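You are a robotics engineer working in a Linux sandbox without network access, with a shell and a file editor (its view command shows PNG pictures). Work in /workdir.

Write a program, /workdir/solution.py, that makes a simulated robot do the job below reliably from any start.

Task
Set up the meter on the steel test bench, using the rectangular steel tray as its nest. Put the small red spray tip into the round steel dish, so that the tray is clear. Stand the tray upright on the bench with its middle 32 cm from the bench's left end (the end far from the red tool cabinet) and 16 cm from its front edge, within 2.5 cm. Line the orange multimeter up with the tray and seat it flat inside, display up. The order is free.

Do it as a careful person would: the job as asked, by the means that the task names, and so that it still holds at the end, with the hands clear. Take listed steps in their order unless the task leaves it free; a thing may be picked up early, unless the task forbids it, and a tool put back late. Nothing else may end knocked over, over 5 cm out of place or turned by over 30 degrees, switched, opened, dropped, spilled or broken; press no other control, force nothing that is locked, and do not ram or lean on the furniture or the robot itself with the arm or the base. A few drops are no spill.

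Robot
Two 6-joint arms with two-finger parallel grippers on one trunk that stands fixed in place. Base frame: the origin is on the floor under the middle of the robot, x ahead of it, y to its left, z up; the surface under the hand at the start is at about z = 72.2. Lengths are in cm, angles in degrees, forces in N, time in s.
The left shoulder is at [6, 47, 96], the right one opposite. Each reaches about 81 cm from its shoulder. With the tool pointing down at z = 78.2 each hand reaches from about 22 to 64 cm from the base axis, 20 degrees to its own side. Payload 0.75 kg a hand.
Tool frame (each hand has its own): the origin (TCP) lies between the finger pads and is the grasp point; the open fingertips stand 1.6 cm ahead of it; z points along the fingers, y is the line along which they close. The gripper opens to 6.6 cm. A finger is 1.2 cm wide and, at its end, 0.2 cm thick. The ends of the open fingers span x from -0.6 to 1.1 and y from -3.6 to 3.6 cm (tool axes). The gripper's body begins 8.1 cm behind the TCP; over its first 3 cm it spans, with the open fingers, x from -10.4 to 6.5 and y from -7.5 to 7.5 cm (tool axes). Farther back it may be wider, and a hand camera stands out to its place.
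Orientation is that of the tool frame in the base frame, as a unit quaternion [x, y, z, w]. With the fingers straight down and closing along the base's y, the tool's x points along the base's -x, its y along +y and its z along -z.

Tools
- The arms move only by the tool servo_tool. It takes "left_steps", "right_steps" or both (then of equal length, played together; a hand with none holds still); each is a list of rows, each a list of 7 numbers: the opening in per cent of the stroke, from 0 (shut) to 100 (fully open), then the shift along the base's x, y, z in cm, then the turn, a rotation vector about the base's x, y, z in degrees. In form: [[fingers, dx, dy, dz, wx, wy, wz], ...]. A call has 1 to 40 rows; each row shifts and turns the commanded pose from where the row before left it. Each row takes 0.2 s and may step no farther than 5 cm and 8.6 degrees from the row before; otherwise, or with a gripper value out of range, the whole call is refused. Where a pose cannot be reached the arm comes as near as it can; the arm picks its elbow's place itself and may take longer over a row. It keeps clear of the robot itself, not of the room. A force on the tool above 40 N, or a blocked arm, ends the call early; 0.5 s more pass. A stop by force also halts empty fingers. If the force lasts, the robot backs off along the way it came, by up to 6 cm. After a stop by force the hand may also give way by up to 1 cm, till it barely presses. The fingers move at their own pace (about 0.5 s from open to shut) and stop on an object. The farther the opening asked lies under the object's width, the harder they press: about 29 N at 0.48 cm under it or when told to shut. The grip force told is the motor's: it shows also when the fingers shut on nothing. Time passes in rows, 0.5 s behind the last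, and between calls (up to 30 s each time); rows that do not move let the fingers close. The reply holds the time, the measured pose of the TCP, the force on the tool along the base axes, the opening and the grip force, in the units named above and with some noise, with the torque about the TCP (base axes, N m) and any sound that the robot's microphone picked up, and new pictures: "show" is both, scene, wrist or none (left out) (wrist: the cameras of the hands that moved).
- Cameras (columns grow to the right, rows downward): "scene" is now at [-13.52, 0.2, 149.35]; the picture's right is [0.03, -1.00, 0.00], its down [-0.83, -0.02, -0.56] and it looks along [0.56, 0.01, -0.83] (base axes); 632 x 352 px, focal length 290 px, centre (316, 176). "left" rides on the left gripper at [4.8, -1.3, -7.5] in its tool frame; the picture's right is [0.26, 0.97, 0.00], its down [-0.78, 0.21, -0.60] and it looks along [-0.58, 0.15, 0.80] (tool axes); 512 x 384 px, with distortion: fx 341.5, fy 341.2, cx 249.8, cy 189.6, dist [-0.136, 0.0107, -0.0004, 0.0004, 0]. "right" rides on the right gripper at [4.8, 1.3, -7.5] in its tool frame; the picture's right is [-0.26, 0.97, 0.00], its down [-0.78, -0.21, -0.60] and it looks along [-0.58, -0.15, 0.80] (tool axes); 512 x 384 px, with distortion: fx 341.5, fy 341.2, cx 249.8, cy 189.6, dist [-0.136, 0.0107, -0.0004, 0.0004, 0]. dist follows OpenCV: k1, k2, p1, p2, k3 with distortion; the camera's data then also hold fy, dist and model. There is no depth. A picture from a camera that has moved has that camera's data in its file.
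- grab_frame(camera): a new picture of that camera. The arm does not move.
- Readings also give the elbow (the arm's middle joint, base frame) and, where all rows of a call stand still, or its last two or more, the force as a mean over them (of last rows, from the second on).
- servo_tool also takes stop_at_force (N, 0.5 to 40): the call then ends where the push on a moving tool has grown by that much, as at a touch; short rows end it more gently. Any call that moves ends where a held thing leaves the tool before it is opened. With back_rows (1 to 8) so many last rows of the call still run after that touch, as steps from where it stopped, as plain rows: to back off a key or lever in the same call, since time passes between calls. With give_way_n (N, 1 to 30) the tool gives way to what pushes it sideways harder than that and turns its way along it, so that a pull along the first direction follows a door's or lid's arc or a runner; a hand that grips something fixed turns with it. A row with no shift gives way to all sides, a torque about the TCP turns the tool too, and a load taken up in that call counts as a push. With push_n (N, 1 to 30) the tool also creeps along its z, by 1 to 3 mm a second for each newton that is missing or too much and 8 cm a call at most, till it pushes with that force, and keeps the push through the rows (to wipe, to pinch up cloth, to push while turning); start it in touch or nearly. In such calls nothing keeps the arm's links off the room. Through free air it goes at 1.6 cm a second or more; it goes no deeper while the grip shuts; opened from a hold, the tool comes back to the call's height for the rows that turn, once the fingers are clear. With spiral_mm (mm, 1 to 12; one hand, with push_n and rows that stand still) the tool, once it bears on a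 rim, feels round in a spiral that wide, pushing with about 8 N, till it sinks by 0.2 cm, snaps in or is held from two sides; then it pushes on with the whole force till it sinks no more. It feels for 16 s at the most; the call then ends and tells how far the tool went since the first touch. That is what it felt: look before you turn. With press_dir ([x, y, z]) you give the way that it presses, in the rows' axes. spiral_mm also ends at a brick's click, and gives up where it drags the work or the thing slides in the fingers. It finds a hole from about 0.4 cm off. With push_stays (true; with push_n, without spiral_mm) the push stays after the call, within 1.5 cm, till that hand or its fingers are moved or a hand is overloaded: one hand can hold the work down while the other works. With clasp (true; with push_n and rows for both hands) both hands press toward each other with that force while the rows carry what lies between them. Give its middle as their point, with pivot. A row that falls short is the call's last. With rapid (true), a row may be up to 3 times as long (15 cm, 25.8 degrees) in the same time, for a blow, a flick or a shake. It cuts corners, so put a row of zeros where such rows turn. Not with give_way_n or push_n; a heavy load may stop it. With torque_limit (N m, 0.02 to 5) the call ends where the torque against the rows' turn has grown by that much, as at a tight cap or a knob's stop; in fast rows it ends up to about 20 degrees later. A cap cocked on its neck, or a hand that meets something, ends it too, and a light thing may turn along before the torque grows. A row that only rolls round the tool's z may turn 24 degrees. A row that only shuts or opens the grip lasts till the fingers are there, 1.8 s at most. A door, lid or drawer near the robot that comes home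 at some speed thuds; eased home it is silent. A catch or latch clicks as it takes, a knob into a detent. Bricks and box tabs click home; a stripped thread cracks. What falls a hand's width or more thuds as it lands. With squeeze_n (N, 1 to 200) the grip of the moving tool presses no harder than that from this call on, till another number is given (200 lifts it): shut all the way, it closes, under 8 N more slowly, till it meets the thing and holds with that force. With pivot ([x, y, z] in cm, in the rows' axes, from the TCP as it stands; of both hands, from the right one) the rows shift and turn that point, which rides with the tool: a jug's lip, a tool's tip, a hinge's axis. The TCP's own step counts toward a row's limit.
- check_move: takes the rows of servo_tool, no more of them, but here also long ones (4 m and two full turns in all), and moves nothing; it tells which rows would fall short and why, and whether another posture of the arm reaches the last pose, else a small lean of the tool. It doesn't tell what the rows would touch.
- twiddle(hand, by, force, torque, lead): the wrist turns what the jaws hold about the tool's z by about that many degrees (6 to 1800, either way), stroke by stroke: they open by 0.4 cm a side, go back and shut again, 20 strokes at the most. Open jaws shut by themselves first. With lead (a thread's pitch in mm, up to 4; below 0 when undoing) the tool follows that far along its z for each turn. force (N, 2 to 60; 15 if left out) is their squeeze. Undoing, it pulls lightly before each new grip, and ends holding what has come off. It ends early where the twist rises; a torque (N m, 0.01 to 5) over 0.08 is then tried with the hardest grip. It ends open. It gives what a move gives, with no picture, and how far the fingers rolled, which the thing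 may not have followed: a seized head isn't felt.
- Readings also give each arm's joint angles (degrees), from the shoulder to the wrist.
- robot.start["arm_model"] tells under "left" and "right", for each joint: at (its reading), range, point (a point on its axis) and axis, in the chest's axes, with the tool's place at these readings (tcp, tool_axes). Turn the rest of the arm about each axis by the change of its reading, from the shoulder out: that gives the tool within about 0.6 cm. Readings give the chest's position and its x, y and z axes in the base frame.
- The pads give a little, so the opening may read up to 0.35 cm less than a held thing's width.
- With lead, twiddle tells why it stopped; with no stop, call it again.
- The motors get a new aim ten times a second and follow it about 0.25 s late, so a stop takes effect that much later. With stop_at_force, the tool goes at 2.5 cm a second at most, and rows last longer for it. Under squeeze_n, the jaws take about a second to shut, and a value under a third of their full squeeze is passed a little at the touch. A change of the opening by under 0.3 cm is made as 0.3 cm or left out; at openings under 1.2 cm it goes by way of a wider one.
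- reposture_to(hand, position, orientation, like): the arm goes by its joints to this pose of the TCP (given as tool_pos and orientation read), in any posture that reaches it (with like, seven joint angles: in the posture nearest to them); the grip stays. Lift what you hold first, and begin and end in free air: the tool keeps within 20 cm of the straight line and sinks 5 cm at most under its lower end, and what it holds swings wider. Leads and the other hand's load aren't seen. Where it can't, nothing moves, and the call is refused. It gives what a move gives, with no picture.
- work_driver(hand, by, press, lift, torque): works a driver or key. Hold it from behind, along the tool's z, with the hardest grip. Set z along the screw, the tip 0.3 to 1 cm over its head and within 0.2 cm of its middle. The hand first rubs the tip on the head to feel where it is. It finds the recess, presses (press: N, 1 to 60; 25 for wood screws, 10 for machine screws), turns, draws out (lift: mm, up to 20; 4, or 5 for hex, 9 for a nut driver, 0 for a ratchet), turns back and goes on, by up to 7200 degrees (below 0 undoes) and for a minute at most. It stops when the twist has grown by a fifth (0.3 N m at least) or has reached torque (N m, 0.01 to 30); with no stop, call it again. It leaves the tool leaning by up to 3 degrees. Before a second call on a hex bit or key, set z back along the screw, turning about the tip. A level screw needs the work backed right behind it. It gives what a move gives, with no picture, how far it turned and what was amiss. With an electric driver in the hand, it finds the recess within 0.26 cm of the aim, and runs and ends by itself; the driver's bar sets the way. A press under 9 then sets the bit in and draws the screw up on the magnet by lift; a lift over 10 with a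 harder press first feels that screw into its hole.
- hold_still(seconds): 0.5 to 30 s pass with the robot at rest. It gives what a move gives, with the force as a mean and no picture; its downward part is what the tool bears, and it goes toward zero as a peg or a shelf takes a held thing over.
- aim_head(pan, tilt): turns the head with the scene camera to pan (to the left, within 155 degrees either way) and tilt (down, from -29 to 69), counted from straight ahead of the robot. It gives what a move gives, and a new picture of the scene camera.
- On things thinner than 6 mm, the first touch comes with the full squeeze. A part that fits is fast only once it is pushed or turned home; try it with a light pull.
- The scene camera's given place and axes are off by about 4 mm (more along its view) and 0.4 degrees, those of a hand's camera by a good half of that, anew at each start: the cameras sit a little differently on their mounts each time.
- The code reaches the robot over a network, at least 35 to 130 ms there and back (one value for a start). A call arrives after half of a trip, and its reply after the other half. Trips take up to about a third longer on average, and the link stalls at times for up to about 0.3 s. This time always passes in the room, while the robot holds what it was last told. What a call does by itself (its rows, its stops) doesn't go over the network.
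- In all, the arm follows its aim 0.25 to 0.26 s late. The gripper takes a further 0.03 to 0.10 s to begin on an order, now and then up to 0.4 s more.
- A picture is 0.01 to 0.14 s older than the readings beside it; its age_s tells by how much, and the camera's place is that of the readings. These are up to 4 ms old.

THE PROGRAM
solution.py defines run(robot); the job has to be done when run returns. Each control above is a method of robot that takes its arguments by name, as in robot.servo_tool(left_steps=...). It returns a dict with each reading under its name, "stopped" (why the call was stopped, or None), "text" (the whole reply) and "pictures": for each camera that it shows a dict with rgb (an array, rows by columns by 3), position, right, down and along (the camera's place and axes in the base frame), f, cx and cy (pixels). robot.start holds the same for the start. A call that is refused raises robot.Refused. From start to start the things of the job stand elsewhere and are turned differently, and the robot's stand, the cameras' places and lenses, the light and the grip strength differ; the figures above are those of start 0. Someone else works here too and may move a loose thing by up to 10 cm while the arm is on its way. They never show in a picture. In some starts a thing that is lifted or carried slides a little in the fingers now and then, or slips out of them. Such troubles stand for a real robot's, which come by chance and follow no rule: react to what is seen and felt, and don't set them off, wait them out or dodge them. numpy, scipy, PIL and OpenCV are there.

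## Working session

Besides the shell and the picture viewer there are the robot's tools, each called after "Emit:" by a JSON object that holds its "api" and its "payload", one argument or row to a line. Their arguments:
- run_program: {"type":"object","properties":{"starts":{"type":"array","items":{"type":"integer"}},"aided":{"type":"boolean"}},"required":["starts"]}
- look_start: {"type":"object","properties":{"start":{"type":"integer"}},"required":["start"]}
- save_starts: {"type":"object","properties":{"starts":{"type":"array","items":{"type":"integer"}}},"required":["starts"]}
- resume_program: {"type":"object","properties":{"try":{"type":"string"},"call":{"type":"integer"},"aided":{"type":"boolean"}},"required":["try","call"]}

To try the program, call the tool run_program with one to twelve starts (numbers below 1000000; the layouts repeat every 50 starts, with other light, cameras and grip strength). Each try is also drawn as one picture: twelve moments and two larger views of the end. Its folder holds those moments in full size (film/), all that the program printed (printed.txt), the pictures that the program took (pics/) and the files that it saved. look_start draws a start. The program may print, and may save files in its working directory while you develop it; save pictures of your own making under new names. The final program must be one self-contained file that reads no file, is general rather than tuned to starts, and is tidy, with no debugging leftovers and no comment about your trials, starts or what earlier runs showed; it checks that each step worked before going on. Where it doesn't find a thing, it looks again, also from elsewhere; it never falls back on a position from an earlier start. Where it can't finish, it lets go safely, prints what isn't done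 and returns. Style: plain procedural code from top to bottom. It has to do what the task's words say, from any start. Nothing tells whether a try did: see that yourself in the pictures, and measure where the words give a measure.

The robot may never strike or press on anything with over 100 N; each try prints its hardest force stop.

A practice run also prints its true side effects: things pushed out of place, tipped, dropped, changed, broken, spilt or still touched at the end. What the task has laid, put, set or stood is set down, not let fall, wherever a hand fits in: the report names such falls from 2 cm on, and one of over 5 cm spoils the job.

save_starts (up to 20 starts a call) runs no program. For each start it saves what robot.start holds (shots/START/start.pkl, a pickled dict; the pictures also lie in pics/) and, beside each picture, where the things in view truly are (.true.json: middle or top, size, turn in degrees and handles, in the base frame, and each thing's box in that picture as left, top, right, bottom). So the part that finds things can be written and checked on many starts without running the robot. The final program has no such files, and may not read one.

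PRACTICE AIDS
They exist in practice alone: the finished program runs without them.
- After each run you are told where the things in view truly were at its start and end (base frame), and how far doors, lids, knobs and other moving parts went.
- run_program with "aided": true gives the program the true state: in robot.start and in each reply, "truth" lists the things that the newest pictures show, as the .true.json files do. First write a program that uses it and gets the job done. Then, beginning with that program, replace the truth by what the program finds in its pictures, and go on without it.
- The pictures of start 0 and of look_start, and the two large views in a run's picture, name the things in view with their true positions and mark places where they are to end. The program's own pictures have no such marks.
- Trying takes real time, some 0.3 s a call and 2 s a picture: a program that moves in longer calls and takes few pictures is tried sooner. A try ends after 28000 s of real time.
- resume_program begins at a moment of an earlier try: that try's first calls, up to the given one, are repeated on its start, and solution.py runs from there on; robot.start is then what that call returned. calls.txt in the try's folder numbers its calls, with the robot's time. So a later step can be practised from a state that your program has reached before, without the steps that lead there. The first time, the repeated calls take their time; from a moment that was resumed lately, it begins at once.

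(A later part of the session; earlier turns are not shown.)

```bash
cd /workdir; wc -l src/*.py; cat src/d_job.py
```

```text
  406 src/a_see.py
  269 src/b_arm.py
  241 src/c_plan.py
  456 src/d_job.py
 1372 total


# ---------------------------------------------------------------- looking

PARKED = {"left": (np.array([30.0, 44, 105]), aim(0, 0)), "right": (np.array([28.0, -40, 107]), aim(0, 0))}
HEAD_VIEWS = ((0, 56), (14, 62), (-16, 62), (0, 46))
SQUEEZE, METER_WEIGHT = 11.0, 4.4
LEAD = 1.2
MOST_STEPS, MOST_FAILURES = 20, 5


def park(job):
    away = {hand: PARKED[hand] for hand in HANDS if norm(job[hand]["p"] - PARKED[hand][0]) > 3}
    for hand in away:
        job[hand]["grip"] = 100.0
    return not away or travel(job, away)


def look_at(job, hands, xy, height):
    for hand in hands:
        job[hand]["grip"] = 100.0
    return travel(job, {hand: plan_view(job, hand, at_height(xy[:2], height), len(hands) > 1)[1] for hand in hands}, "wrist")


def nearer_hand(job, xy):
    return min(HANDS, key=lambda hand: plan_view(job, hand, at_height(xy[:2], 0))[0])


def on_tray(job):
    """Whether any part of the meter lies over the tray."""
    points = place(outline(METER[0], -METER[1], METER[1], 0, 1.0, 1.5)[0], job["meter"])
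    return job["tray"] is not None and beyond(points, job["tray"], TRAY).min() < -1.0


def seated(job):
    meter, tray = job["meter"], job["tray"]
    corners = place(outline(METER[0], -METER[1], METER[1], 0, 1.0, 1.5)[0], meter)
    return beyond(corners, tray, TRAY).max() < 0.5 and corners[:, 2].max() < BENCH_Z + TRAY_FLOOR + 1.6


def tip_in_dish(job):
    return job["tip"] is not None and norm(job["tip"] - job["dish"][:2]) < DISH[0] - 1


def tray_off(job):
    return norm(job["tray"][:2] - job["goal"][:2])


def still_there(job, hands, name, planned, enough=any):
    """Whether these hands' newest pictures show a thing where it was when the step was planned."""
    return enough([observe(job, hand, name) for hand in hands]) and norm(job[name][:2] - planned[:2]) < 2


def scene_shows_meter(job):
    """Whether the newest scene picture shows the meter where it is thought to lie."""
    fit = fit_meter(scene_picture(job), job["meter"], FLAT * [2, 2, 1, 8, 1, 1])
    print("   scene_shows_meter", fit["pose"] - job["meter"], fit["view"], fit["found"])  # DEV
    return fit["view"] > 0.3 and fit["found"] > 0.75 and norm(fit["pose"][:2] - job["meter"][:2]) < 1.5


def see_tip(job, hand):
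    """Notes where a hand's newest picture shows the tip. False if it shows none."""
    tip = find_tip(without(hand_picture(job, hand), job["meter"], METER), job["bench"])
    job["tip"] = job["tip"] if tip is None else tip
    return tip is not None


def see_meter(job, hands):
    """Notes the meter's pose, with its height and tilt, from these hands' newest pictures. False if they do not show it."""
    pics = [hand_picture(job, hand) for hand in hands]
    fits = [fit_meter(pic, job["meter"], np.array([1, 1, 1, 4, 6, 8.0])) for pic in pics]
    for fit in fits: print("   see_meter", fit["pose"], fit["view"], fit["found"], np.sqrt(np.diag(fit["doubt"])))  # DEV
    fits = [fit for fit in fits if fit["view"] > 0.2 and fit["found"] > 0.65]
    if fits:
        weights = [np.linalg.inv(fit["doubt"] + np.diag(np.square([0.15, 0.15, 0.15, 0.7, 0.7, 0.7]))) for fit in fits]
        job["meter"] = np.linalg.solve(sum(weights), sum(weight @ fit["pose"] for weight, fit in zip(weights, fits)))
    return bool(fits)


def read_scene(job):
    """Notes all that the newest scene picture shows, and gives the names of what it does not."""
    pic = scene_picture(job)
    bench = job["bench"] = job["bench"] or find_bench(pic)
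    if bench is None:
        return ["bench"]
    goal = np.array([bench["back"] - BENCH_DEPTH + FROM_FRONT, bench["left"] - FROM_LEFT]) @ axes_of(bench["turn"])
    job["goal"] = flat_pose(goal, bench["turn"] + 90)
    meter = find_meter(pic, bench)
    if meter is None:
        return ["meter"]
    note(job, "meter", meter)
    pic = without(pic, meter, METER)
    seen = {"dish": find_dish(pic, bench), "tip": find_tip(pic, bench)}
    job.update({name: pose for name, pose in seen.items() if pose is not None})
    job["likely tray"], sure = find_tray(pic if seen["dish"] is None else without(pic, seen["dish"], DISH), bench)
    seen["tray"] = job["likely tray"] if sure else None
    if sure:
        note(job, "tray", seen["tray"])
    for name, size in (("meter", METER), ("tray", TRAY), ("dish", DISH)):
        pic = pic if job[name] is None else without(pic, job[name], size, 1.2)
    if job["tip"] is not None:
        pic = without(pic, flat_pose(job["tip"]), np.array([1.5, 1.5, 3]), 1)
    job["clutter"] = clutter_heights(pic, bench)
    return [name for name in seen if seen[name] is None]


def survey(job):
    """Finds all things anew with the hands out of the way. Gives the names of those that could not be found."""
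    park(job)
    missing = None
    for pan, tilt in HEAD_VIEWS:
        take(job, job["robot"].aim_head(pan=pan, tilt=tilt))
        unseen = read_scene(job)
        missing = unseen if missing in (None, ["bench"], ["meter"]) else [name for name in missing if name in unseen]
        if missing in (["bench"], ["meter"]) or "dish" in missing:
            continue
        if tip_in_dish(job) and "tip" in missing:
            missing.remove("tip")
        if on_tray(job) or "tray" in missing:
            missing = [name for name in missing if name != "tray"] + ([] if inspect_tray(job) else ["tray"])
        if missing == ["tip"] and search_tip(job):
            missing = []
        if not missing:
            break
        park(job)
    return missing


def inspect_tray(job):
    """Looks closely for the tray wherever it may stand, and at how the meter lies in it."""
    for guess in (job["tray"], job["likely tray"], job["meter"]):
        if guess is not None:
            note(job, "tray", raised(guess, 0))
            look_at(job, ["left"], guess, 3)
            if observe(job, "left", "tray"):
                return not on_tray(job) or see_meter(job, ["left"])
    job["tray"] = None
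    return False


def search_tip(job):
    """Looks for the tip with the hands' cameras: where it was last, and round the dish, the tray and the meter."""
    for xy in (job["tip"], job["dish"], job["tray"], job["meter"]):
        if xy is not None:
            hand = nearer_hand(job, xy)
            look_at(job, [hand], xy, 0)
            if see_tip(job, hand):
                return True
            park(job)
    return False


# ---------------------------------------------------------------- one hand: the tray and the tip

def withdraw(job, hand, width, show="none"):
    """Opens a hand and draws it back along its fingers."""
    arm = job[hand]
    set_grip(job, hand, width)
    return move(job, {hand: [(arm["p"] - 6 * arm["R"][:, 2], arm["R"])]}, step=2, show=show)


def move_tray(job, target):
    """Carries the tray to a pose by one of its walls, just clear of the bench."""
    grip = plan_tray(job, aligned(job["tray"], target))
    if grip is None:
        return False
    hand, grip = grip
    planned = job["tray"].copy()
    if not (look_at(job, [hand], planned, 2) and still_there(job, [hand], "tray", planned)
            and travel(job, {hand: wall_pose(job["tray"], *grip, 4)}, "wrist") and still_there(job, [hand], "tray", planned)):
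        return False
    start, end = job["tray"], aligned(job["tray"], target)
    job[hand]["grip"] = 100 * 4 / OPENING
    done = (move(job, {hand: [wall_pose(start, *grip, 3), wall_pose(start, *grip)]}, step=0.8)
            and set_grip(job, hand, 0)
            and move(job, {hand: [wall_pose(raised(pose, SLIDE), *grip) for pose in (start, end)]}, step=1.2)
            and move(job, {hand: [wall_pose(end, *grip)]}, step=0.4))
    print("   tray width", job[hand]["width"])  # DEV
    withdraw(job, hand, 3.5)
    return done


def tip_spot(job):
    inside = beyond(job["tip"], job["tray"], TRAY) < 0
    return at_height(job["tip"], TRAY_FLOOR if inside else 0)


def pick_tip(job):
    """Pinches the tip by its disc and lifts it. Gives the hand that holds it and its pinch, or None."""
    plan = plan_tip(job, tip_spot(job))
    if plan is None:
        return None
    hand, width, (planned, toward, lean) = plan
    if not look_at(job, [hand], planned, 1):
        return None
    observe(job, hand, "tray")
    job[hand]["grip"] = 100 * width / OPENING
    for back in (6, 3):
        if not see_tip(job, hand) or norm(job["tip"] - planned[:2]) > 2:
            return None
        pose = pinch_pose(tip_spot(job), toward, lean, back)
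        if not (travel(job, {hand: pose}, "wrist") if back > 4 else move(job, {hand: [pose]}, step=1.5, show="wrist")):
            return None
    if (see_tip(job, hand) and norm(job["tip"] - planned[:2]) < 2
            and move(job, {hand: [pinch_pose(tip_spot(job), toward, lean, back) for back in (2, 0)]}, step=0.8)
            and set_grip(job, hand, 0) and holds_tip(job, hand)
            and move(job, {hand: [pinch_pose(at_height(job["tip"], 4.6), toward, lean)]}, step=1.2)
            and holds_tip(job, hand)):
        return hand, (tip_spot(job), toward, lean)
    withdraw(job, hand, 4)
    return None


def holds_tip(job, hand):
    print("   tip width", job[hand]["width"])  # DEV
    return 0.6 < job[hand]["width"] < 3.4


def see_dish(job):
    """Notes where the newest scene picture shows the dish, unless the arm hides it."""
    dish = find_dish(without(scene_picture(job), job["meter"], METER), job["bench"])
    if dish is not None and norm(dish[:2] - job["dish"][:2]) < 12:
        job["dish"] = dish


def move_tip(job):
    """Takes the tip to the dish, just above the rims, and sets it down there; failing that, puts it back."""
    held = pick_tip(job)
    if held is None:
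        return False
    hand, pinch = held
    for short, height in ((11, 4.5), (10.5, 5.2), (0, 5.2), (0, 5.2)):
        spot, toward, lean = plan_drop(job, hand, pinch[2])[1]
        height = height if beyond(np.linspace(pinch[0], spot, 20), job["meter"], METER).min() > 4 else 7
        above = at_height(spot[:2] - short * unit(spot[:2] - pinch[0][:2]), height)
        done = move(job, {hand: [pinch_pose(above, toward, lean)]}, step=2, show="scene") and holds_tip(job, hand)
        if done:
            see_dish(job)
        if not done or norm(above[:2] - job["dish"][:2]) < 3.2:
            break
    if done:
        move(job, {hand: [pinch_pose(spot, toward, lean)]}, step=0.7)
    elif holds_tip(job, hand):
        move(job, {hand: [pinch_pose(at_height(pinch[0][:2], height), *pinch[1:]), pinch_pose(*pinch)]}, step=1.2)
    job["tip"] = None
    withdraw(job, hand, 4, "wrist")
    return see_tip(job, hand) and tip_in_dish(job)


def push_meter(job, plan):
    """Slides and turns the meter on the bench with the shut fingers of one hand."""
    hand, tool, planned = plan["hand"], plan["tool"], job["meter"].copy()

    def way():
        return [(point - plan["edge"], tool) for point in push_path(job["meter"], plan["push"][None])[1][:, 0]]

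    print("   push", plan["hand"], plan["push"], plan["cost"], plan["end"])  # DEV
    if not (look_at(job, [hand], planned, 3) and still_there(job, [hand], "meter", planned)):
        return False
    if not (travel(job, {hand: (way()[0][0] + 6 * UP, tool)}, "both")
            and (still_there(job, [hand], "meter", planned) or scene_shows_meter(job))):
        return False
    done = set_grip(job, hand, 0) and move(job, {hand: way()[:1]}, step=1.2) and move(job, {hand: way()[1:]}, step=0.8, learn=0)
    if not done:
        job["failed"].append((hand, plan["from"]))
    back = job[hand]["p"] + 1.2 * heading((plan["end"] if done else planned)[3] + plan["push"][0])
    move(job, {hand: [(back, tool), (back + 6 * UP, tool)]}, step=1.5)
    return done


# ---------------------------------------------------------------- both hands: the meter

def between_fingertips(job):
    """The pose of the line from the left lower fingertip to the right one, and its length."""
    left, right = (job[hand]["p"] + job[hand]["R"] @ FINGERTIP[hand] for hand in HANDS)
    return np.r_[(left + right) / 2, bearing(right - left), 0, 0], norm(right - left)


def mark_hold(job, hold):
    """Notes how the meter lies between the fingertips. False if that is no safe hold."""
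    line, hold["width"] = between_fingertips(job)
    hold["offset"] = (line - job["meter"]) * [1, 1, 1, 1, 0, 0]
    print("   hold", hold["offset"], "width %.2f" % hold["width"], job["meter"], dev_truth(job))  # DEV
    return norm(hold["offset"][:3] - UP * CLASP_HEIGHT) < 1.8 and abs(hold["width"] - 2 * METER[0]) < 1.4


def squeeze(job):
    """Has both hands press toward each other from where they now are."""
    inward = heading(between_fingertips(job)[0][3])
    for hand in HANDS:
        job[hand].update(slack=np.zeros(6), bias=np.zeros(6), push=SIDE[hand] * inward * SQUEEZE)
    return play(job, {hand: [lead(job[hand], job[hand]["q"])] for hand in HANDS}, "none", 1)


def clasp(job, hold):
    """Brings both lower fingertips against the meter, looking again on the way. False if it is not between them."""
    planned = job["meter"].copy()

    def poses(gaps, lift):
        return {hand: clasp_pose(job["meter"], hand, hold[hand], gap, lift) for hand, gap in zip(HANDS, gaps)}

    def go(gaps, lift, **options):
        return move(job, {hand: [pose] for hand, pose in poses(gaps, lift).items()}, **options)

    for hand in HANDS:
        job[hand]["touch"] = FINGERTIP[hand]
    return (look_at(job, HANDS, planned, 3) and still_there(job, HANDS, "meter", planned, all)
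            and travel(job, poses((3, 3), 6), "wrist") and still_there(job, HANDS, "meter", planned)
            and go((1.5, 1.5), 1.5, step=2, show="wrist") and still_there(job, HANDS, "meter", planned)
            and go((0.7, 0.9), 0.2, step=1) and go((0.15, 0.6), 0, step=0.4)
            and move(job, {"right": [poses((0, -0.3), 0)["right"]]}, step=0.4, learn=0)
            and squeeze(job) and squeeze(job) and mark_hold(job, hold))


def carry(job, hold, end, look=True, force=SQUEEZE):
    """Takes the clasped meter to a pose in short moves, keeping up the squeeze, and looks at how it then hangs.
    A stretched arm goes first and stays higher, so that the squeeze helps it to lift. False if the hold is lost."""
    start = raised(job["meter"], job["meter"][2] - BENCH_Z)
    count = int(max(norm(end[:3] - start[:3]) / 4.6, abs(end[3] - start[3]) / 12)) + 1
    for k, pose in enumerate(np.linspace(start, end, count + 1)[1:]):
        line, ways = pose + hold["offset"], {}
        for hand in HANDS:
            arm, inward, tool = job[hand], SIDE[hand] * heading(line[3]), aim(hold[hand], CLASP_LEAN, -90 * SIDE[hand])
            arm["push"] = inward * force + UP * METER_WEIGHT / 2 * (pose[2] > BENCH_Z + TRAY_FLOOR)
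            p = line[:3] - inward * hold["width"] / 2 - tool @ FINGERTIP[hand]
            higher = UP * np.interp(norm(p - HAND * tool[:, 2] - arm["points"][1]), [42, 47], [0, LEAD]) * (pose[2] > BENCH_Z + 3)
            ways[hand] = [(arm["p"] + higher, arm["R"])] * int(k == 0 and end[2] > start[2] + 1.5) + [(p + higher, tool)]
        moved = move(job, ways, step=0.7, learn=0.5, show="wrist" if look and k == count - 1 else "none")
        line, width = between_fingertips(job)
        job["meter"][:4] = (pose + wrap(line - hold["offset"] - pose))[:4]
        print("   carry", job["meter"] - pose, "width %.2f" % width, dev_truth(job))  # DEV
        if not moved or abs(width - hold["width"]) > 0.7:
            return False
        hold["width"] = width
    return not look or see_meter(job, HANDS) and mark_hold(job, hold)


def unclasp(job):
    """Eases the squeeze and takes both hands out and up."""
    outward = -heading(between_fingertips(job)[0][3])
    for hand in HANDS:
        job[hand]["push"], job[hand]["bias"] = np.zeros(3), np.zeros(6)
    for out, up, step in ((0.7, 0.3, 0.5), (2.5, 6, 1.8)):
        move(job, {hand: [(job[hand]["p"] + SIDE[hand] * out * outward + up * UP, job[hand]["R"])] for hand in HANDS},
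             step=step, learn=0)


def line_up(job, hold, shift):
    """Brings the held meter over the tray, by what the hands' cameras show of both. False if the tray is not there."""
    for _ in range(4):
        if not carry(job, hold, raised(aligned(job["meter"], job["tray"]) + shift, OVER_RIM)):
            return False
        if not (any([observe(job, hand, "tray", 0.06) for hand in HANDS]) and see_meter(job, HANDS) and mark_hold(job, hold)):
            return False
        miss = job["meter"] - aligned(job["meter"], job["tray"]) - shift
        across, along = axes_of(job["tray"][3]) @ miss[:2]
        print("   line_up %.2f %.2f" % (across, along), miss)  # DEV
        if abs(across) < 0.5 and abs(along) < 0.3 and abs(miss[3]) < 2.5:
            break
    return True


def lower_in(job, hold):
    """Lowers the held meter into the tray. If it catches on the rim, lifts it and tries again toward its low side."""
    shift = np.zeros(6)
    for _ in range(3):
        if not line_up(job, hold, shift):
            return False
        target, hanging = aligned(job["meter"], job["tray"]) + shift, job["meter"][4:].copy()
        if not carry(job, hold, raised(target, 2.1)):
            return False
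        tilt = job["meter"][4:] - hanging
        print("   lower_in tilt", tilt)  # DEV
        if norm(tilt) < 4.5 and job["meter"][2] < BENCH_Z + 3.0:
            return carry(job, hold, raised(target, TRAY_FLOOR - 0.1), force=0.6 * SQUEEZE)
        shift[:2] += 0.5 * unit(tilt[::-1] * [1, -1])
        if not carry(job, hold, raised(target, OVER_RIM), look=False):
            return False
    return False


def set_down(job, hold, pose):
    """Carries the held meter on to a free place on the bench and lowers it there."""
    return carry(job, hold, raised(pose, job["meter"][2] - BENCH_Z), look=False) and carry(job, hold, raised(pose, 0), look=False)


def carry_meter(job, into_tray):
    """Takes the meter between both hands into the tray, or out of it. One that will not go in is put back."""
    end = job["tray"] if into_tray else staging_place(job)
    effort, towards = plan_carry(job, job["meter"][None], end, room(job, meter=None, tip=None))
    hold = {hand: towards[hand][0] for hand in HANDS}
    print("   carry_meter", effort, hold)  # DEV
    if effort[0] > 2:
        return False
    done = clasp(job, hold)
    if done:
        home, lifted = aligned(job["meter"], staging_place(job)), raised(job["meter"], OVER_RIM)
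        if not on_tray(job):
            home = job["meter"].copy()
            lifted[:2] += 1.2 * unit(lifted[:2] - job["left"]["points"][1, :2])  # spares the left elbow a bend under load
        done = carry(job, hold, lifted) and (lower_in(job, hold) if into_tray else set_down(job, hold, home))
        if not done and carry(job, hold, raised(job["meter"], job["meter"][2] - BENCH_Z)):
            set_down(job, hold, home)
    unclasp(job)
    return done


# ---------------------------------------------------------------- the job

def undone(job):
    checks = {"the tip is not in the dish": tip_in_dish(job), "the tray is not in its place": tray_off(job) < 1.8,
              "the meter is not seated in the tray": seated(job)}
    return [text for text, good in checks.items() if not good]


def next_step(job):
    """Does what is next to do, by how things now stand."""
    if on_tray(job):
        return carry_meter(job, into_tray=tip_in_dish(job) and tray_off(job) < 1.8)
    if not tip_in_dish(job) and beyond(job["tip"], job["tray"], TRAY) > 0:
        return move_tip(job)
    target = staging_place(job)
    now, best = seat_effort(job, np.array([job["meter"], target]))
    print("   effort %.2f %.2f" % (now, best), target)  # DEV
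    push = plan_push(job, target) if now > best + 0.2 else None
    if push is not None:
        return push_meter(job, push)
    if tray_off(job) > 0.9 or abs(wrap(job["tray"][3] - job["goal"][3], 180)) > 8:
        return move_tray(job, job["goal"])
    if not tip_in_dish(job):
        return move_tip(job)
    return carry_meter(job, into_tray=True)


def dev_truth(job):  # DEV
    return " ".join("%s(%.1f %.1f %.1f %d %d)" % (t["name"].split()[-1][-5:], *t["centre"], t["yaw"], t["tilt"]) for t in job["reply"].get("truth", []) if t["name"] in ("orange multimeter", "steel drip tray", "red spray tip"))  # DEV


def run(robot):
    import contextlib  # DEV
    with open("dev.txt", "w") as f, contextlib.redirect_stdout(f):  # DEV
        try: work(robot)  # DEV
        finally: pickle.dump(LOG, open("log.pkl", "wb"))  # DEV
    print("".join(l.replace("== done ", "")[0] for l in open("dev.txt") if l.startswith(("== done", "Stop"))), open("dev.txt").readlines()[-1])  # DEV
def work(robot):  # DEV
    job, failures = new_job(robot), 0
    for step in range(MOST_STEPS + 1):
        missing = survey(job)
        print("== t", job["reply"]["time"], missing, *["%s %s" % (k, None if job[k] is None else job[k].round(1).tolist()) for k in ("goal", "meter", "tray", "dish", "tip")], dev_truth(job))  # DEV
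        left = ["the %s was not found" % name for name in missing] or undone(job)
        if missing or not left or step == MOST_STEPS or failures == MOST_FAILURES:
            break
        failures = 0 if next_step(job) else failures + 1
        print("== done", not failures)  # DEV
    park(job)
    print("Not done: " + "; ".join(left) if left else "Done.")
```

```bash
cd /workdir; cat src/a_see.py
```

```text
"""Sets up the multimeter in the steel tray.

The tray is carried to its place by one wall and the red tip is put into the dish. The meter is wider than a
gripper opens, so both hands clasp it between their lower fingertips, turn it if need be, and seat it.
Before each step the head camera surveys the bench; the hand cameras then refine what it found.
Poses of things are [x, y, z of the underside, heading of the short axis, tilt about x, tilt about y].
"""
import cv2
import numpy as np
from numpy.linalg import norm
from scipy.spatial.transform import Rotation as Rot
import copy, pickle, time  # DEV
LOG = []  # DEV
np.set_printoptions(precision=2, suppress=True, linewidth=220)  # DEV

BENCH_Z = 72.2
BENCH_DEPTH = 57.5                       # the robot's platform hides the front edge, so it is reckoned from the back
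FROM_LEFT, FROM_FRONT = 32.0, 16.0
METER = np.array([4.9, 8.0, 5.6])        # half width, half length, height
PLATE = np.array([3.8, 6.83, 4.65])      # the meter's dark face: half width, half length, height
DISPLAY = np.array([3.05, 2.5, 5.97])    # half width, from, to
TRAY = np.array([6.48, 8.98, 3.5])       # half width, half length, height
DISH = np.array([7.4, 7.4, 4.2])
TRAY_FLOOR, DISH_FLOOR = 0.4, 1.4
PLATFORM = np.array([18.7, 78.0, 84.0])  # the robot's own platform: front, underside, top
MOTOR = np.array([14.0, 78.0])           # the fixed motor begins this far from the bench's front edge and left end
GRID = np.stack(np.meshgrid(np.arange(0, 95, 0.5), np.arange(-80, 70, 0.5), indexing="ij"), -1)
UP = np.array([0.0, 0.0, 1.0])
FLAT = np.array([1, 1, 1e-3, 1, 1e-3, 1e-3])


# ---------------------------------------------------------------- geometry

def unit(v):
    return v / (norm(v, axis=-1, keepdims=True) + 1e-12)


def heading(degrees):
    angle = np.radians(degrees)
    return np.stack([np.cos(angle), np.sin(angle), 0 * angle], -1)


def bearing(v):
    return np.degrees(np.arctan2(v[..., 1], v[..., 0]))


def wrap(degrees, period=360):
    return (degrees + period / 2) % period - period / 2


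def spin(vector):
    return cv2.Rodrigues(np.array(vector, float))[0]


def spin_of(matrix):
    return Rot.from_matrix(matrix).as_rotvec()


def axes_of(degrees):
    return np.array([heading(degrees)[:2], heading(degrees + 90)[:2]])


def at_height(xy, height):
    return np.concatenate([xy, np.full(xy.shape[:-1] + (1,), BENCH_Z + height)], -1)


def flat_pose(xy, turn=0.0):
    return np.array([xy[0], xy[1], BENCH_Z, turn, 0, 0], float)


def place(points, pose, pivot=None):
    """Model points at one pose or many; the tilt turns about pivot."""
    many = pose.reshape(-1, 6)
    zero = np.zeros(len(many))
    turn = Rot.from_rotvec(np.c_[zero, zero, many[:, 3]], degrees=True).as_matrix()
    tilt = Rot.from_rotvec(np.c_[many[:, 4:6], zero], degrees=True).as_matrix()
    about = many[:, None, :3] if pivot is None else pivot
    out = (points @ turn.transpose(0, 2, 1) + many[:, None, :3] - about) @ tilt.transpose(0, 2, 1) + about
    return out.reshape(pose.shape[:-1] + points.shape)


def outline(half_x, y0, y1, z, spacing, radius=0.01):
    """Points along a rectangle with rounded corners, and their outward normals."""
    corners = np.array([[-half_x, y0, z], [half_x, y0, z], [half_x, y1, z], [-half_x, y1, z]])
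    points = np.vstack([np.linspace(a, b, max(2, int(norm(b - a) / spacing)) + 2)[1:-1]
                        for a, b in zip(corners, np.roll(corners, -1, 0))])
    core = np.clip(points, corners[0] + [radius, radius, 0], corners[2] - [radius, radius, 0])
    normals = unit(points - core)
    return core + radius * normals, normals


def beyond(xy, pose, size):
    """How far points lie outside a thing's footprint; below zero inside it."""
    over = np.abs((xy[..., :2] - pose[:2]) @ axes_of(pose[3]).T) - size[:2] + 1.5
    return norm(np.maximum(over, 0), axis=-1) + np.minimum(over.max(-1), 0) - 1.5


def disc(radius):
    return cv2.getStructuringElement(cv2.MORPH_ELLIPSE, (int(4 * radius) + 1,) * 2)


# ---------------------------------------------------------------- pictures

def project(pic, points):
    q = (points - pic["position"]) @ np.array([pic["right"], pic["down"], pic["along"]]).T
    depth = np.maximum(q[..., 2], 0.5)
    x, y = q[..., 0] / depth, q[..., 1] / depth
    if "dist" in pic:
        k1, k2, p1, p2 = pic["dist"][:4]
        r = np.minimum(x * x + y * y, 2.0)
        s = 1 + k1 * r + k2 * r * r
        x, y = x * s + 2 * p1 * x * y + p2 * (r + 2 * x * x), y * s + p1 * (r + 2 * y * y) + 2 * p2 * x * y
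    return np.stack([pic["cx"] + pic["f"] * x, pic["cy"] + pic.get("fy", pic["f"]) * y], -1)


def sample(image, pixels):
    """Bilinear values of an image at any array of pixels."""
    flat = pixels.reshape(-1, 2).astype(np.float32)
    n = len(flat)
    flat = np.vstack([flat, np.zeros((-n % 512, 2), np.float32)]).reshape(-1, 512, 2)
    out = cv2.remap(image, flat, None, cv2.INTER_LINEAR, borderMode=cv2.BORDER_CONSTANT, borderValue=0)
    return out.reshape((-1,) + image.shape[2:])[:n].reshape(pixels.shape[:-1] + image.shape[2:])


def read(pic, layers, points):
    """The values of each layer where a picture shows these points."""
    return np.moveaxis(sample(np.dstack(layers).astype(np.float32), project(pic, points)), -1, 0)


def blur(image, sigma):
    return cv2.GaussianBlur(image.astype(np.float32), (0, 0), sigma)


def lightness(pic, sigma):
    return blur(np.log(pic["rgb"].mean(2) + 8.0), sigma)


def orangeness(pic):
    r, g, b = blur(pic["rgb"], 0.6).transpose(2, 0, 1)
    hue = (g - b) / np.maximum(r - b, 1)
    vivid = np.clip(((r - b) / (r + g + b + 25) - 0.17) / 0.12, 0, 1)
    return vivid * np.clip((hue - 0.2) / 0.15, 0, 1) * np.clip((0.95 - hue) / 0.15, 0, 1)


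def redness(pic):
    r, g, b = blur(pic["rgb"], 0.6).transpose(2, 0, 1)
    hue = (g - b) / np.maximum(r - b, 1)
    return np.clip(((r - g) / (r + g + 20) - 0.14) / 0.12, 0, 1) * np.clip((0.4 - hue) / 0.15, 0, 1)


def against_bench(pic):
    """How much lighter and how much bluer than the bench each pixel of a scene picture is."""
    logs = blur(np.log(pic["rgb"] + 8.0), 0.7)
    middle = read(pic, [logs, pic["free"]], at_height(GRID[66:120, 110:210], 0))
    logs -= np.median(middle[:3, middle[3] > 0.99], axis=1)
    return logs.mean(2), logs[..., 2] - logs[..., 0]


def without(pic, pose, size, margin=0.3):
    """A picture in which a thing no longer counts as free view."""
    ring = outline(size[0] + margin, -size[1] - margin, size[1] + margin, 0, 1.0, 1.5)[0]
    points = place(np.vstack([ring, ring + UP * min(size[2], PLATE[2])]), pose)
    points = points[(points - pic["position"]) @ pic["along"] > 1]
    free = pic["free"].copy()
    if len(points) > 2:
        cv2.fillConvexPoly(free, cv2.convexHull(project(pic, points).astype(np.int32)), 0)
    return dict(pic, free=free)


# ---------------------------------------------------------------- fitting models

def search(score, guess, spread, rounds=9, count=900):
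    """Cross-entropy search for the pose with the best score."""
    rng = np.random.default_rng(0)
    poses = guess + rng.normal(size=(3 * count, 6)) * spread
    for k in range(rounds):
        value = score(poses) - 0.006 * (((poses - guess) / spread) ** 2).sum(1)
        best = poses[np.argsort(-value)[:40]]
        step = (best[rng.integers(0, 40, count)] - best[rng.integers(0, 40, count)]) * 0.5
        step += rng.normal(size=(count, 6)) * spread * 0.1 * 0.7 ** k
        poses = np.vstack([best, best[rng.integers(0, 20, count)] + step])
    return best[0], score(best[:1])[0]


def scan(score, places, turns):
    """The best pose near the best of many places, and its score."""
    poses = np.vstack([np.c_[at_height(places, 0), np.tile([turn, 0, 0], (len(places), 1))] for turn in turns])
    values = np.concatenate([score(part) for part in np.array_split(poses, len(poses) // 4000 + 1)])
    found = []
    for _ in range(6):
        best = poses[values.argmax()]
        values[norm(poses[:, :2] - best[:2], axis=1) < 3] = -9
        found.append(search(score, best, FLAT * [1.5, 1.5, 1, 8, 1, 1], 6, 200))
    return max(found, key=lambda pair: pair[1])


def fit_edges(pic, points, normals, respond, pose, guess, spread, pivot, reaches):
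    """Draws a model's edges onto the picture's. Gives the pose, its covariance, the share of the edges
    in view, and the share of these that were found."""
    tangents = np.cross(UP, normals)
    for reach in reaches:
        at = project(pic, place(points, pose, pivot))
        across = unit(project(pic, place(points + 0.02 * tangents, pose, pivot)) - at)[:, ::-1] * [1, -1]
        across *= np.sign(((project(pic, place(points + 0.02 * normals, pose, pivot)) - at) * across).sum(1))[:, None]
        offsets = np.arange(-reach - 1, reach + 1.01, 0.25)
        pixels = at[:, None] + offsets[:, None] * across[:, None]
        strength = respond(pixels)
        free = sample(pic["free"], pixels).min(1) > 0.99
        peak = (strength * np.exp(-0.5 * (offsets / (1.2 * reach)) ** 2)).argmax(1)
        top = strength[np.arange(len(peak)), peak]
        near = np.clip(strength - 0.6 * top[:, None], 0, None) * (np.abs(offsets - offsets[peak, None]) < 1.6)
        target = at + ((near * offsets).sum(1) / (near.sum(1) + 1e-9))[:, None] * across
        found = free & (top > 1)
        for _ in range(4):
            trial = project(pic, place(points, pose + np.vstack([np.zeros(6), 0.01 * np.eye(6)]), pivot))
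            miss = ((trial - target) * across).sum(-1)
            slope = (miss[1:] - miss[0]).T / 0.01
            weight = found * np.minimum(top / 3, 1) / (1 + (miss[0] / max(0.3 * reach, 0.5)) ** 2) ** 2
            firmness = slope.T @ (slope * weight[:, None])
            pull = slope.T @ (weight * miss[0]) + (pose - guess) / spread ** 2
            pose = pose - np.linalg.solve(firmness + np.diag(1 / spread ** 2), pull)
    return {"pose": pose, "doubt": np.linalg.inv(firmness / 4 + np.diag(0.1 / spread ** 2)), "view": free.mean(),
            "found": (found & (np.abs(miss[0]) < 1.2)).sum() / max(free.sum(), 1)}


def best_fit(fits, guess, spread):
    return max(fits, key=lambda fit: fit["found"] - 0.02 * norm((fit["pose"] - guess) / spread) ** 2)


def fit_meter(pic, guess, spread, pivot=None):
    """Fits the meter near a guess: first by its colours, then by the edges of its face and display."""
    scale = pic["f"] / norm(guess[:3] - pic["position"])
    eye = (pic["position"] - guess[:3]) @ spin(UP * np.radians(guess[3]))
    plate, plate_out = outline(PLATE[0], -PLATE[1], PLATE[1], PLATE[2], 0.5)
    plate[(plate_out * (eye - plate)).sum(1) > 0, 2] -= 0.2
    window, window_out = outline(*DISPLAY, PLATE[2] + 0.17, 0.4)
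    edges, brighter = np.vstack([plate, window]), np.vstack([plate_out, -window_out])
    ring, out = outline(METER[0] - 0.3, 0.3 - METER[1], METER[1] - 0.3, 3.4, 1.6)
    ring = ring[(out * unit(eye - ring)).sum(1) > -0.35]
    face = np.array([[x, y, PLATE[2]] for x in (-3.1, -1, 1, 3.1) for y in (-6.1, -3.5, -1, 1.7)])
    glass = np.array([[x, y, PLATE[2]] for x in (-2.4, -0.8, 0.8, 2.4) for y in (3.1, 4.2, 5.3)])
    around, out = outline(METER[0] + 1, -METER[1] - 1, METER[1] + 1, 2.2, 2.5)
    around[:, 2] -= 2 * np.clip(out @ unit(eye), 0, 1)
    groups = [ring, face, glass, around, (edges + 0.4 * brighter)[::3], (edges - 0.4 * brighter)[::3]]
    probes, parts = np.vstack(groups), np.cumsum([len(group) for group in groups[:-1]])
    logs = blur(np.log(pic["rgb"] + 10.0), max(0.5, 0.17 * scale))
    layers = np.dstack([blur(orangeness(pic), max(0.5, 0.25 * scale)), logs[..., 1], np.ones_like(pic["free"]), logs[..., 0]])
    layers *= pic["free"][..., None]

    def score(poses):
        *patches, bright, dark = np.split(sample(layers, project(pic, place(probes, poses, pivot))), parts, 1)
        r, f, g, a = (patch.sum(1).T for patch in patches)
        contrast = np.clip(g[1] / (g[2] + 0.01) - f[1] / (f[2] + 0.01), -1, 1.3) * np.minimum(g[2] / 6, 1) * np.minimum(f[2] / 6, 1)
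        seen = bright[..., 2] * dark[..., 2] > 0.99
        steps = (np.clip(2 * (bright - dark)[..., 3], -1, 1) * seen).mean(1) / (0.7 * seen.mean(1) + 0.3)
        return r[0] / (0.7 * r[2] + 0.3 * len(ring)) + 0.5 * contrast + 2 * steps - f[0] / len(face) - g[0] / len(glass) - a[0] / len(around)

    red, green = blur(pic["rgb"][..., 0], 0.6), blur(pic["rgb"][..., 1], 0.6)

    def respond(pixels):
        return np.gradient(np.vstack([sample(red, pixels[:len(plate)]), sample(green, pixels[len(plate):])]), axis=1)

    reaches = np.maximum(max(2.0, 0.6 * scale) * np.array([1, 0.5, 0.25, 0]), 1.5)
    starts = search(score, guess, spread)[0], search(score, guess, spread / 4, 6, 300)[0], guess
    return best_fit([fit_edges(pic, edges, brighter, respond, pose, guess, spread, pivot, reaches) for pose in starts], guess, spread)


def fit_vessel(pic, size, guess, spread, pivot=None):
    """Fits the tray or the dish near a guess in a hand's picture, by its thin bright rim and the foot of its far wall."""
    scale = pic["f"] / norm(guess[:3] - pic["position"])
    light = lightness(pic, 1.0)
    rim, out = outline(size[0], -size[1], size[1], size[2] - 0.03, 0.4, 1.5 if size is TRAY else size[0] - 0.01)
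    far = (unit(place(rim, guess) - pic["position"]) * place(out, guess * [0, 0, 0, 1, 0, 0])).sum(1) > 0.25
    foot = (rim - 0.55 * out - (size[2] - 0.7) * UP)[far][::2]
    probes, weights = np.vstack([rim[::2], foot]), np.r_[np.ones(len(rim[::2])), np.full(len(foot), 0.8)]
    edges = np.clip(np.hypot(*np.gradient(light)) / 0.03, 0, 1) + np.clip((light - lightness(pic, 3.0)) / 0.06, 0, 1)
    free = cv2.erode(pic["free"], np.ones((7, 7)))
    layers = np.dstack([blur(edges, 0.12 * scale) * free, free])

    def score(poses):
        value, seen = np.average(sample(layers, project(pic, place(probes, poses, pivot))), 1, weights).T
        return value / (0.7 * seen + 0.3)

    def respond(pixels):
        profile = cv2.blur(sample(light, pixels), (1, 3))
        padded = np.pad(profile, ((0, 0), (10, 10)), "edge")
        before, after = padded[:, :-20], padded[:, 20:]
        return np.maximum(profile - (before + after) / 2, 0) / 0.03 + np.abs(after - before) / 0.2

    return best_fit([fit_edges(pic, rim, out, respond, pose, guess, spread, pivot, [max(4, 0.3 * scale), 3.5, 3])
                     for pose in (search(score, guess, spread)[0], guess)], guess, spread)


# ---------------------------------------------------------------- finding things

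def find_bench(pic):
    """The bench's turn and how far out its back edge and its left end lie, or None. Beyond them it is paler."""
    light, blue = against_bench(pic)

    def steps(turn, along, across, axis):
        grid = np.stack(np.meshgrid(along, across, indexing="ij"), -1) @ axes_of(turn)
        pale, free = np.moveaxis(read(pic, [light + 2 * blue, pic["free"]], at_height(grid, 0)), axis + 1, 1)
        inside = np.clip((0.6 - np.abs(pale[:-7])) / 0.3, 0, 1) * free[:-7] * free[7:]
        return (np.clip(pale[7:] - pale[5:-2], -0.5, 0.5) * inside).mean(1)

    along, across, turns = np.arange(50, 105, 0.25), np.arange(-10, 70, 0.25), np.arange(-10, 10.1, 0.25)
    backs = np.array([steps(turn, along, across[:160], 0) for turn in turns])
    k, edge = np.unravel_index(backs.argmax(), backs.shape)
    lefts = steps(turns[k], along[edge + 6] - np.arange(2, 26, 0.5), across, 1)
    if min(backs.max(), lefts.max()) < 0.06:
        return None
    return {"turn": turns[k], "back": along[edge + 6], "left": across[lefts.argmax() + 6]}


def from_corner(bench, xy):
    """How far points lie from the bench's front edge and from its left end."""
    along, across = np.moveaxis(xy[..., :2] @ axes_of(bench["turn"]).T, -1, 0)
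    return along - bench["back"] + BENCH_DEPTH, bench["left"] - across


def on_bench(bench, xy, margin):
    front, left = from_corner(bench, xy)
    return (front > margin) & (front < BENCH_DEPTH - margin) & (left > margin)


def find_meter(pic, bench):
    """The meter's pose anywhere on the bench, or None."""
    orange, free = read(pic, [orangeness(pic), pic["free"]], at_height(GRID, 3))
    ring = cv2.circle(np.zeros((41, 41), np.float32), (20, 20), 13, 1, 10)
    middle = GRID.reshape(-1, 2)[(cv2.filter2D(orange * free, -1, ring) * on_bench(bench, GRID, 0)).argmax()]
    for spread in (FLAT * [3, 3, 1, 45, 1, 1], np.array([3, 3, 1.5, 45, 10, 10])):
        fits = [fit_meter(pic, flat_pose(middle, turn), spread) for turn in range(0, 360, 60)]
        fit = max(fits, key=lambda fit: fit["found"] * fit["view"] ** 0.5)
        print("   meter", fit["pose"], fit["view"], fit["found"])  # DEV
        if fit["view"] > 0.4 and fit["found"] > 0.8:
            return fit["pose"]
    return None


def find_tray(pic, bench):
    """The tray's likeliest pose in a scene picture and whether that is sure: dark walls round a plain, pale floor."""
    free = cv2.erode(pic["free"], np.ones((3, 3)))
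    dark = np.clip((lightness(pic, 2.5) - lightness(pic, 0.7)) / 0.12, -1, 1)
    pale = np.clip(against_bench(pic)[0] / 0.15, -1, 1)
    layers = np.dstack([dark * free, 0.25 + 0.75 * free, (0.2 * pale - 0.7 * np.abs(dark)) * free])
    rim, out = outline(TRAY[0] - 0.1, 0.1 - TRAY[1], TRAY[1] - 0.1, 2.7, 2.0)
    floor = np.array([[x, y, 2.0] for x in (-3.5, 0, 3.5) for y in (-6, -3, 3, 6)])
    probes = np.vstack([rim, rim - 1.2 * UP, floor])

    def score(poses):
        walls, inside = np.split(sample(layers, project(pic, place(probes, poses))), [2 * len(rim)], 1)
        toward = unit(pic["position"] - poses[:, :3])
        facing = np.abs((place(out, poses * [0, 0, 0, 1, 0, 0]) * toward[:, None]).sum(-1))
        weight = np.tile(np.minimum(facing + 0.1, 0.35), 2)
        return (walls[..., 0] * weight).sum(1) / (walls[..., 1] * weight).sum(1) + inside[..., 2].mean(1)

    places = np.stack(np.meshgrid(np.arange(22, 72, 0.8), np.arange(-25, 50, 0.8)), -1)
    pose, value = scan(score, places[on_bench(bench, places, 4)], np.arange(0, 180, 7.5))
    print("   tray", pose, value)  # DEV
    return pose, value > 0.55


def find_dish(pic, bench):
    """The dish's pose in a scene picture, or None: a bright round rim and a pale floor, with plain bench round it."""
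    layers = np.dstack([against_bench(pic)[0], pic["free"]])
    ring = heading(np.arange(0, 360, 12))
    probes = np.vstack([ring * (DISH[0] + d) + UP * DISH[2] for d in (-0.3, 0.8, 2.6)] + [ring * 3.5 + [1, 0, DISH_FLOOR]])

    def score(poses):
        light, free = sample(layers, project(pic, place(probes, poses))).reshape(-1, 4, len(ring), 2).T
        rim, outside, around, floor = np.moveaxis(light, 1, 0)
        value = np.clip((rim - outside) / 0.1, -1, 1) + np.clip(floor / 0.4, -0.5, 0.5) - np.clip(-around / 0.3 - 1, 0, 1)
        return (value * free.min(1)).sum(0) / np.maximum(free.min(1).sum(0), 22) / 1.5

    places = GRID[44:, 80:]
    pose, value = scan(score, places[on_bench(bench, places, 5)], [0])
    print("   dish", pose[:2], value)  # DEV
    return pose if value > 0.62 else None


def find_tip(pic, bench):
    """Where the red disc of the tip lies, or None: a small round red patch with nothing red or black round it."""
    light = lightness(pic, 0.7)
    black = light < np.median(light[pic["free"] > 0]) - 0.9
    red, black = read(pic, [redness(pic) * pic["free"], black * pic["free"]], at_height(GRID, TRAY_FLOOR + 0.3))
    ring = np.float32(disc(3.5) - np.pad(disc(2), 3))
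    value = cv2.filter2D(red, -1, np.float32(disc(1.5))) / 4 - cv2.filter2D(red + 0.4 * black, -1, ring) / 4
    value *= on_bench(bench, GRID, 0)
    middle = GRID.reshape(-1, 2)[value.argmax()]
    print("   tip", middle, value.max())  # DEV
    if value.max() < 1.0:
        return None
    fine = middle + np.stack(np.meshgrid(*[np.arange(-2.5, 2.51, 0.1)] * 2), -1)
    red = read(pic, [redness(pic), pic["free"]], at_height(fine, TRAY_FLOOR + 0.55))[0]
    hull = cv2.moments(cv2.convexHull(fine[red > 0.5 * red.max()].astype(np.float32)))
    return np.array([hull["m10"], hull["m01"]]) / hull["m00"] if hull["m00"] > 0.5 else None


def clutter_heights(pic, bench):
    """Heights over the grid of the motor and of the dark and the coloured things, with a margin round them."""
    light, blue, free = read(pic, [*against_bench(pic), pic["free"]], at_height(GRID, 1))
    shown = (free > 0.9) & on_bench(bench, GRID, 1.5)
    dark = np.uint8((blue > 0.16) & (light < 0.5) & shown)
    heights = cv2.morphologyEx(dark | ((blue < -0.16) & shown), cv2.MORPH_OPEN, disc(0.5)) * np.float32(3.6)
    heights[cv2.morphologyEx(dark, cv2.MORPH_OPEN, disc(3.5)) > 0] = 9
    front, left = from_corner(bench, GRID)
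    return np.maximum(cv2.dilate(heights, disc(1)), 30 * ((front > MOTOR[0]) & (left > MOTOR[1])))
```

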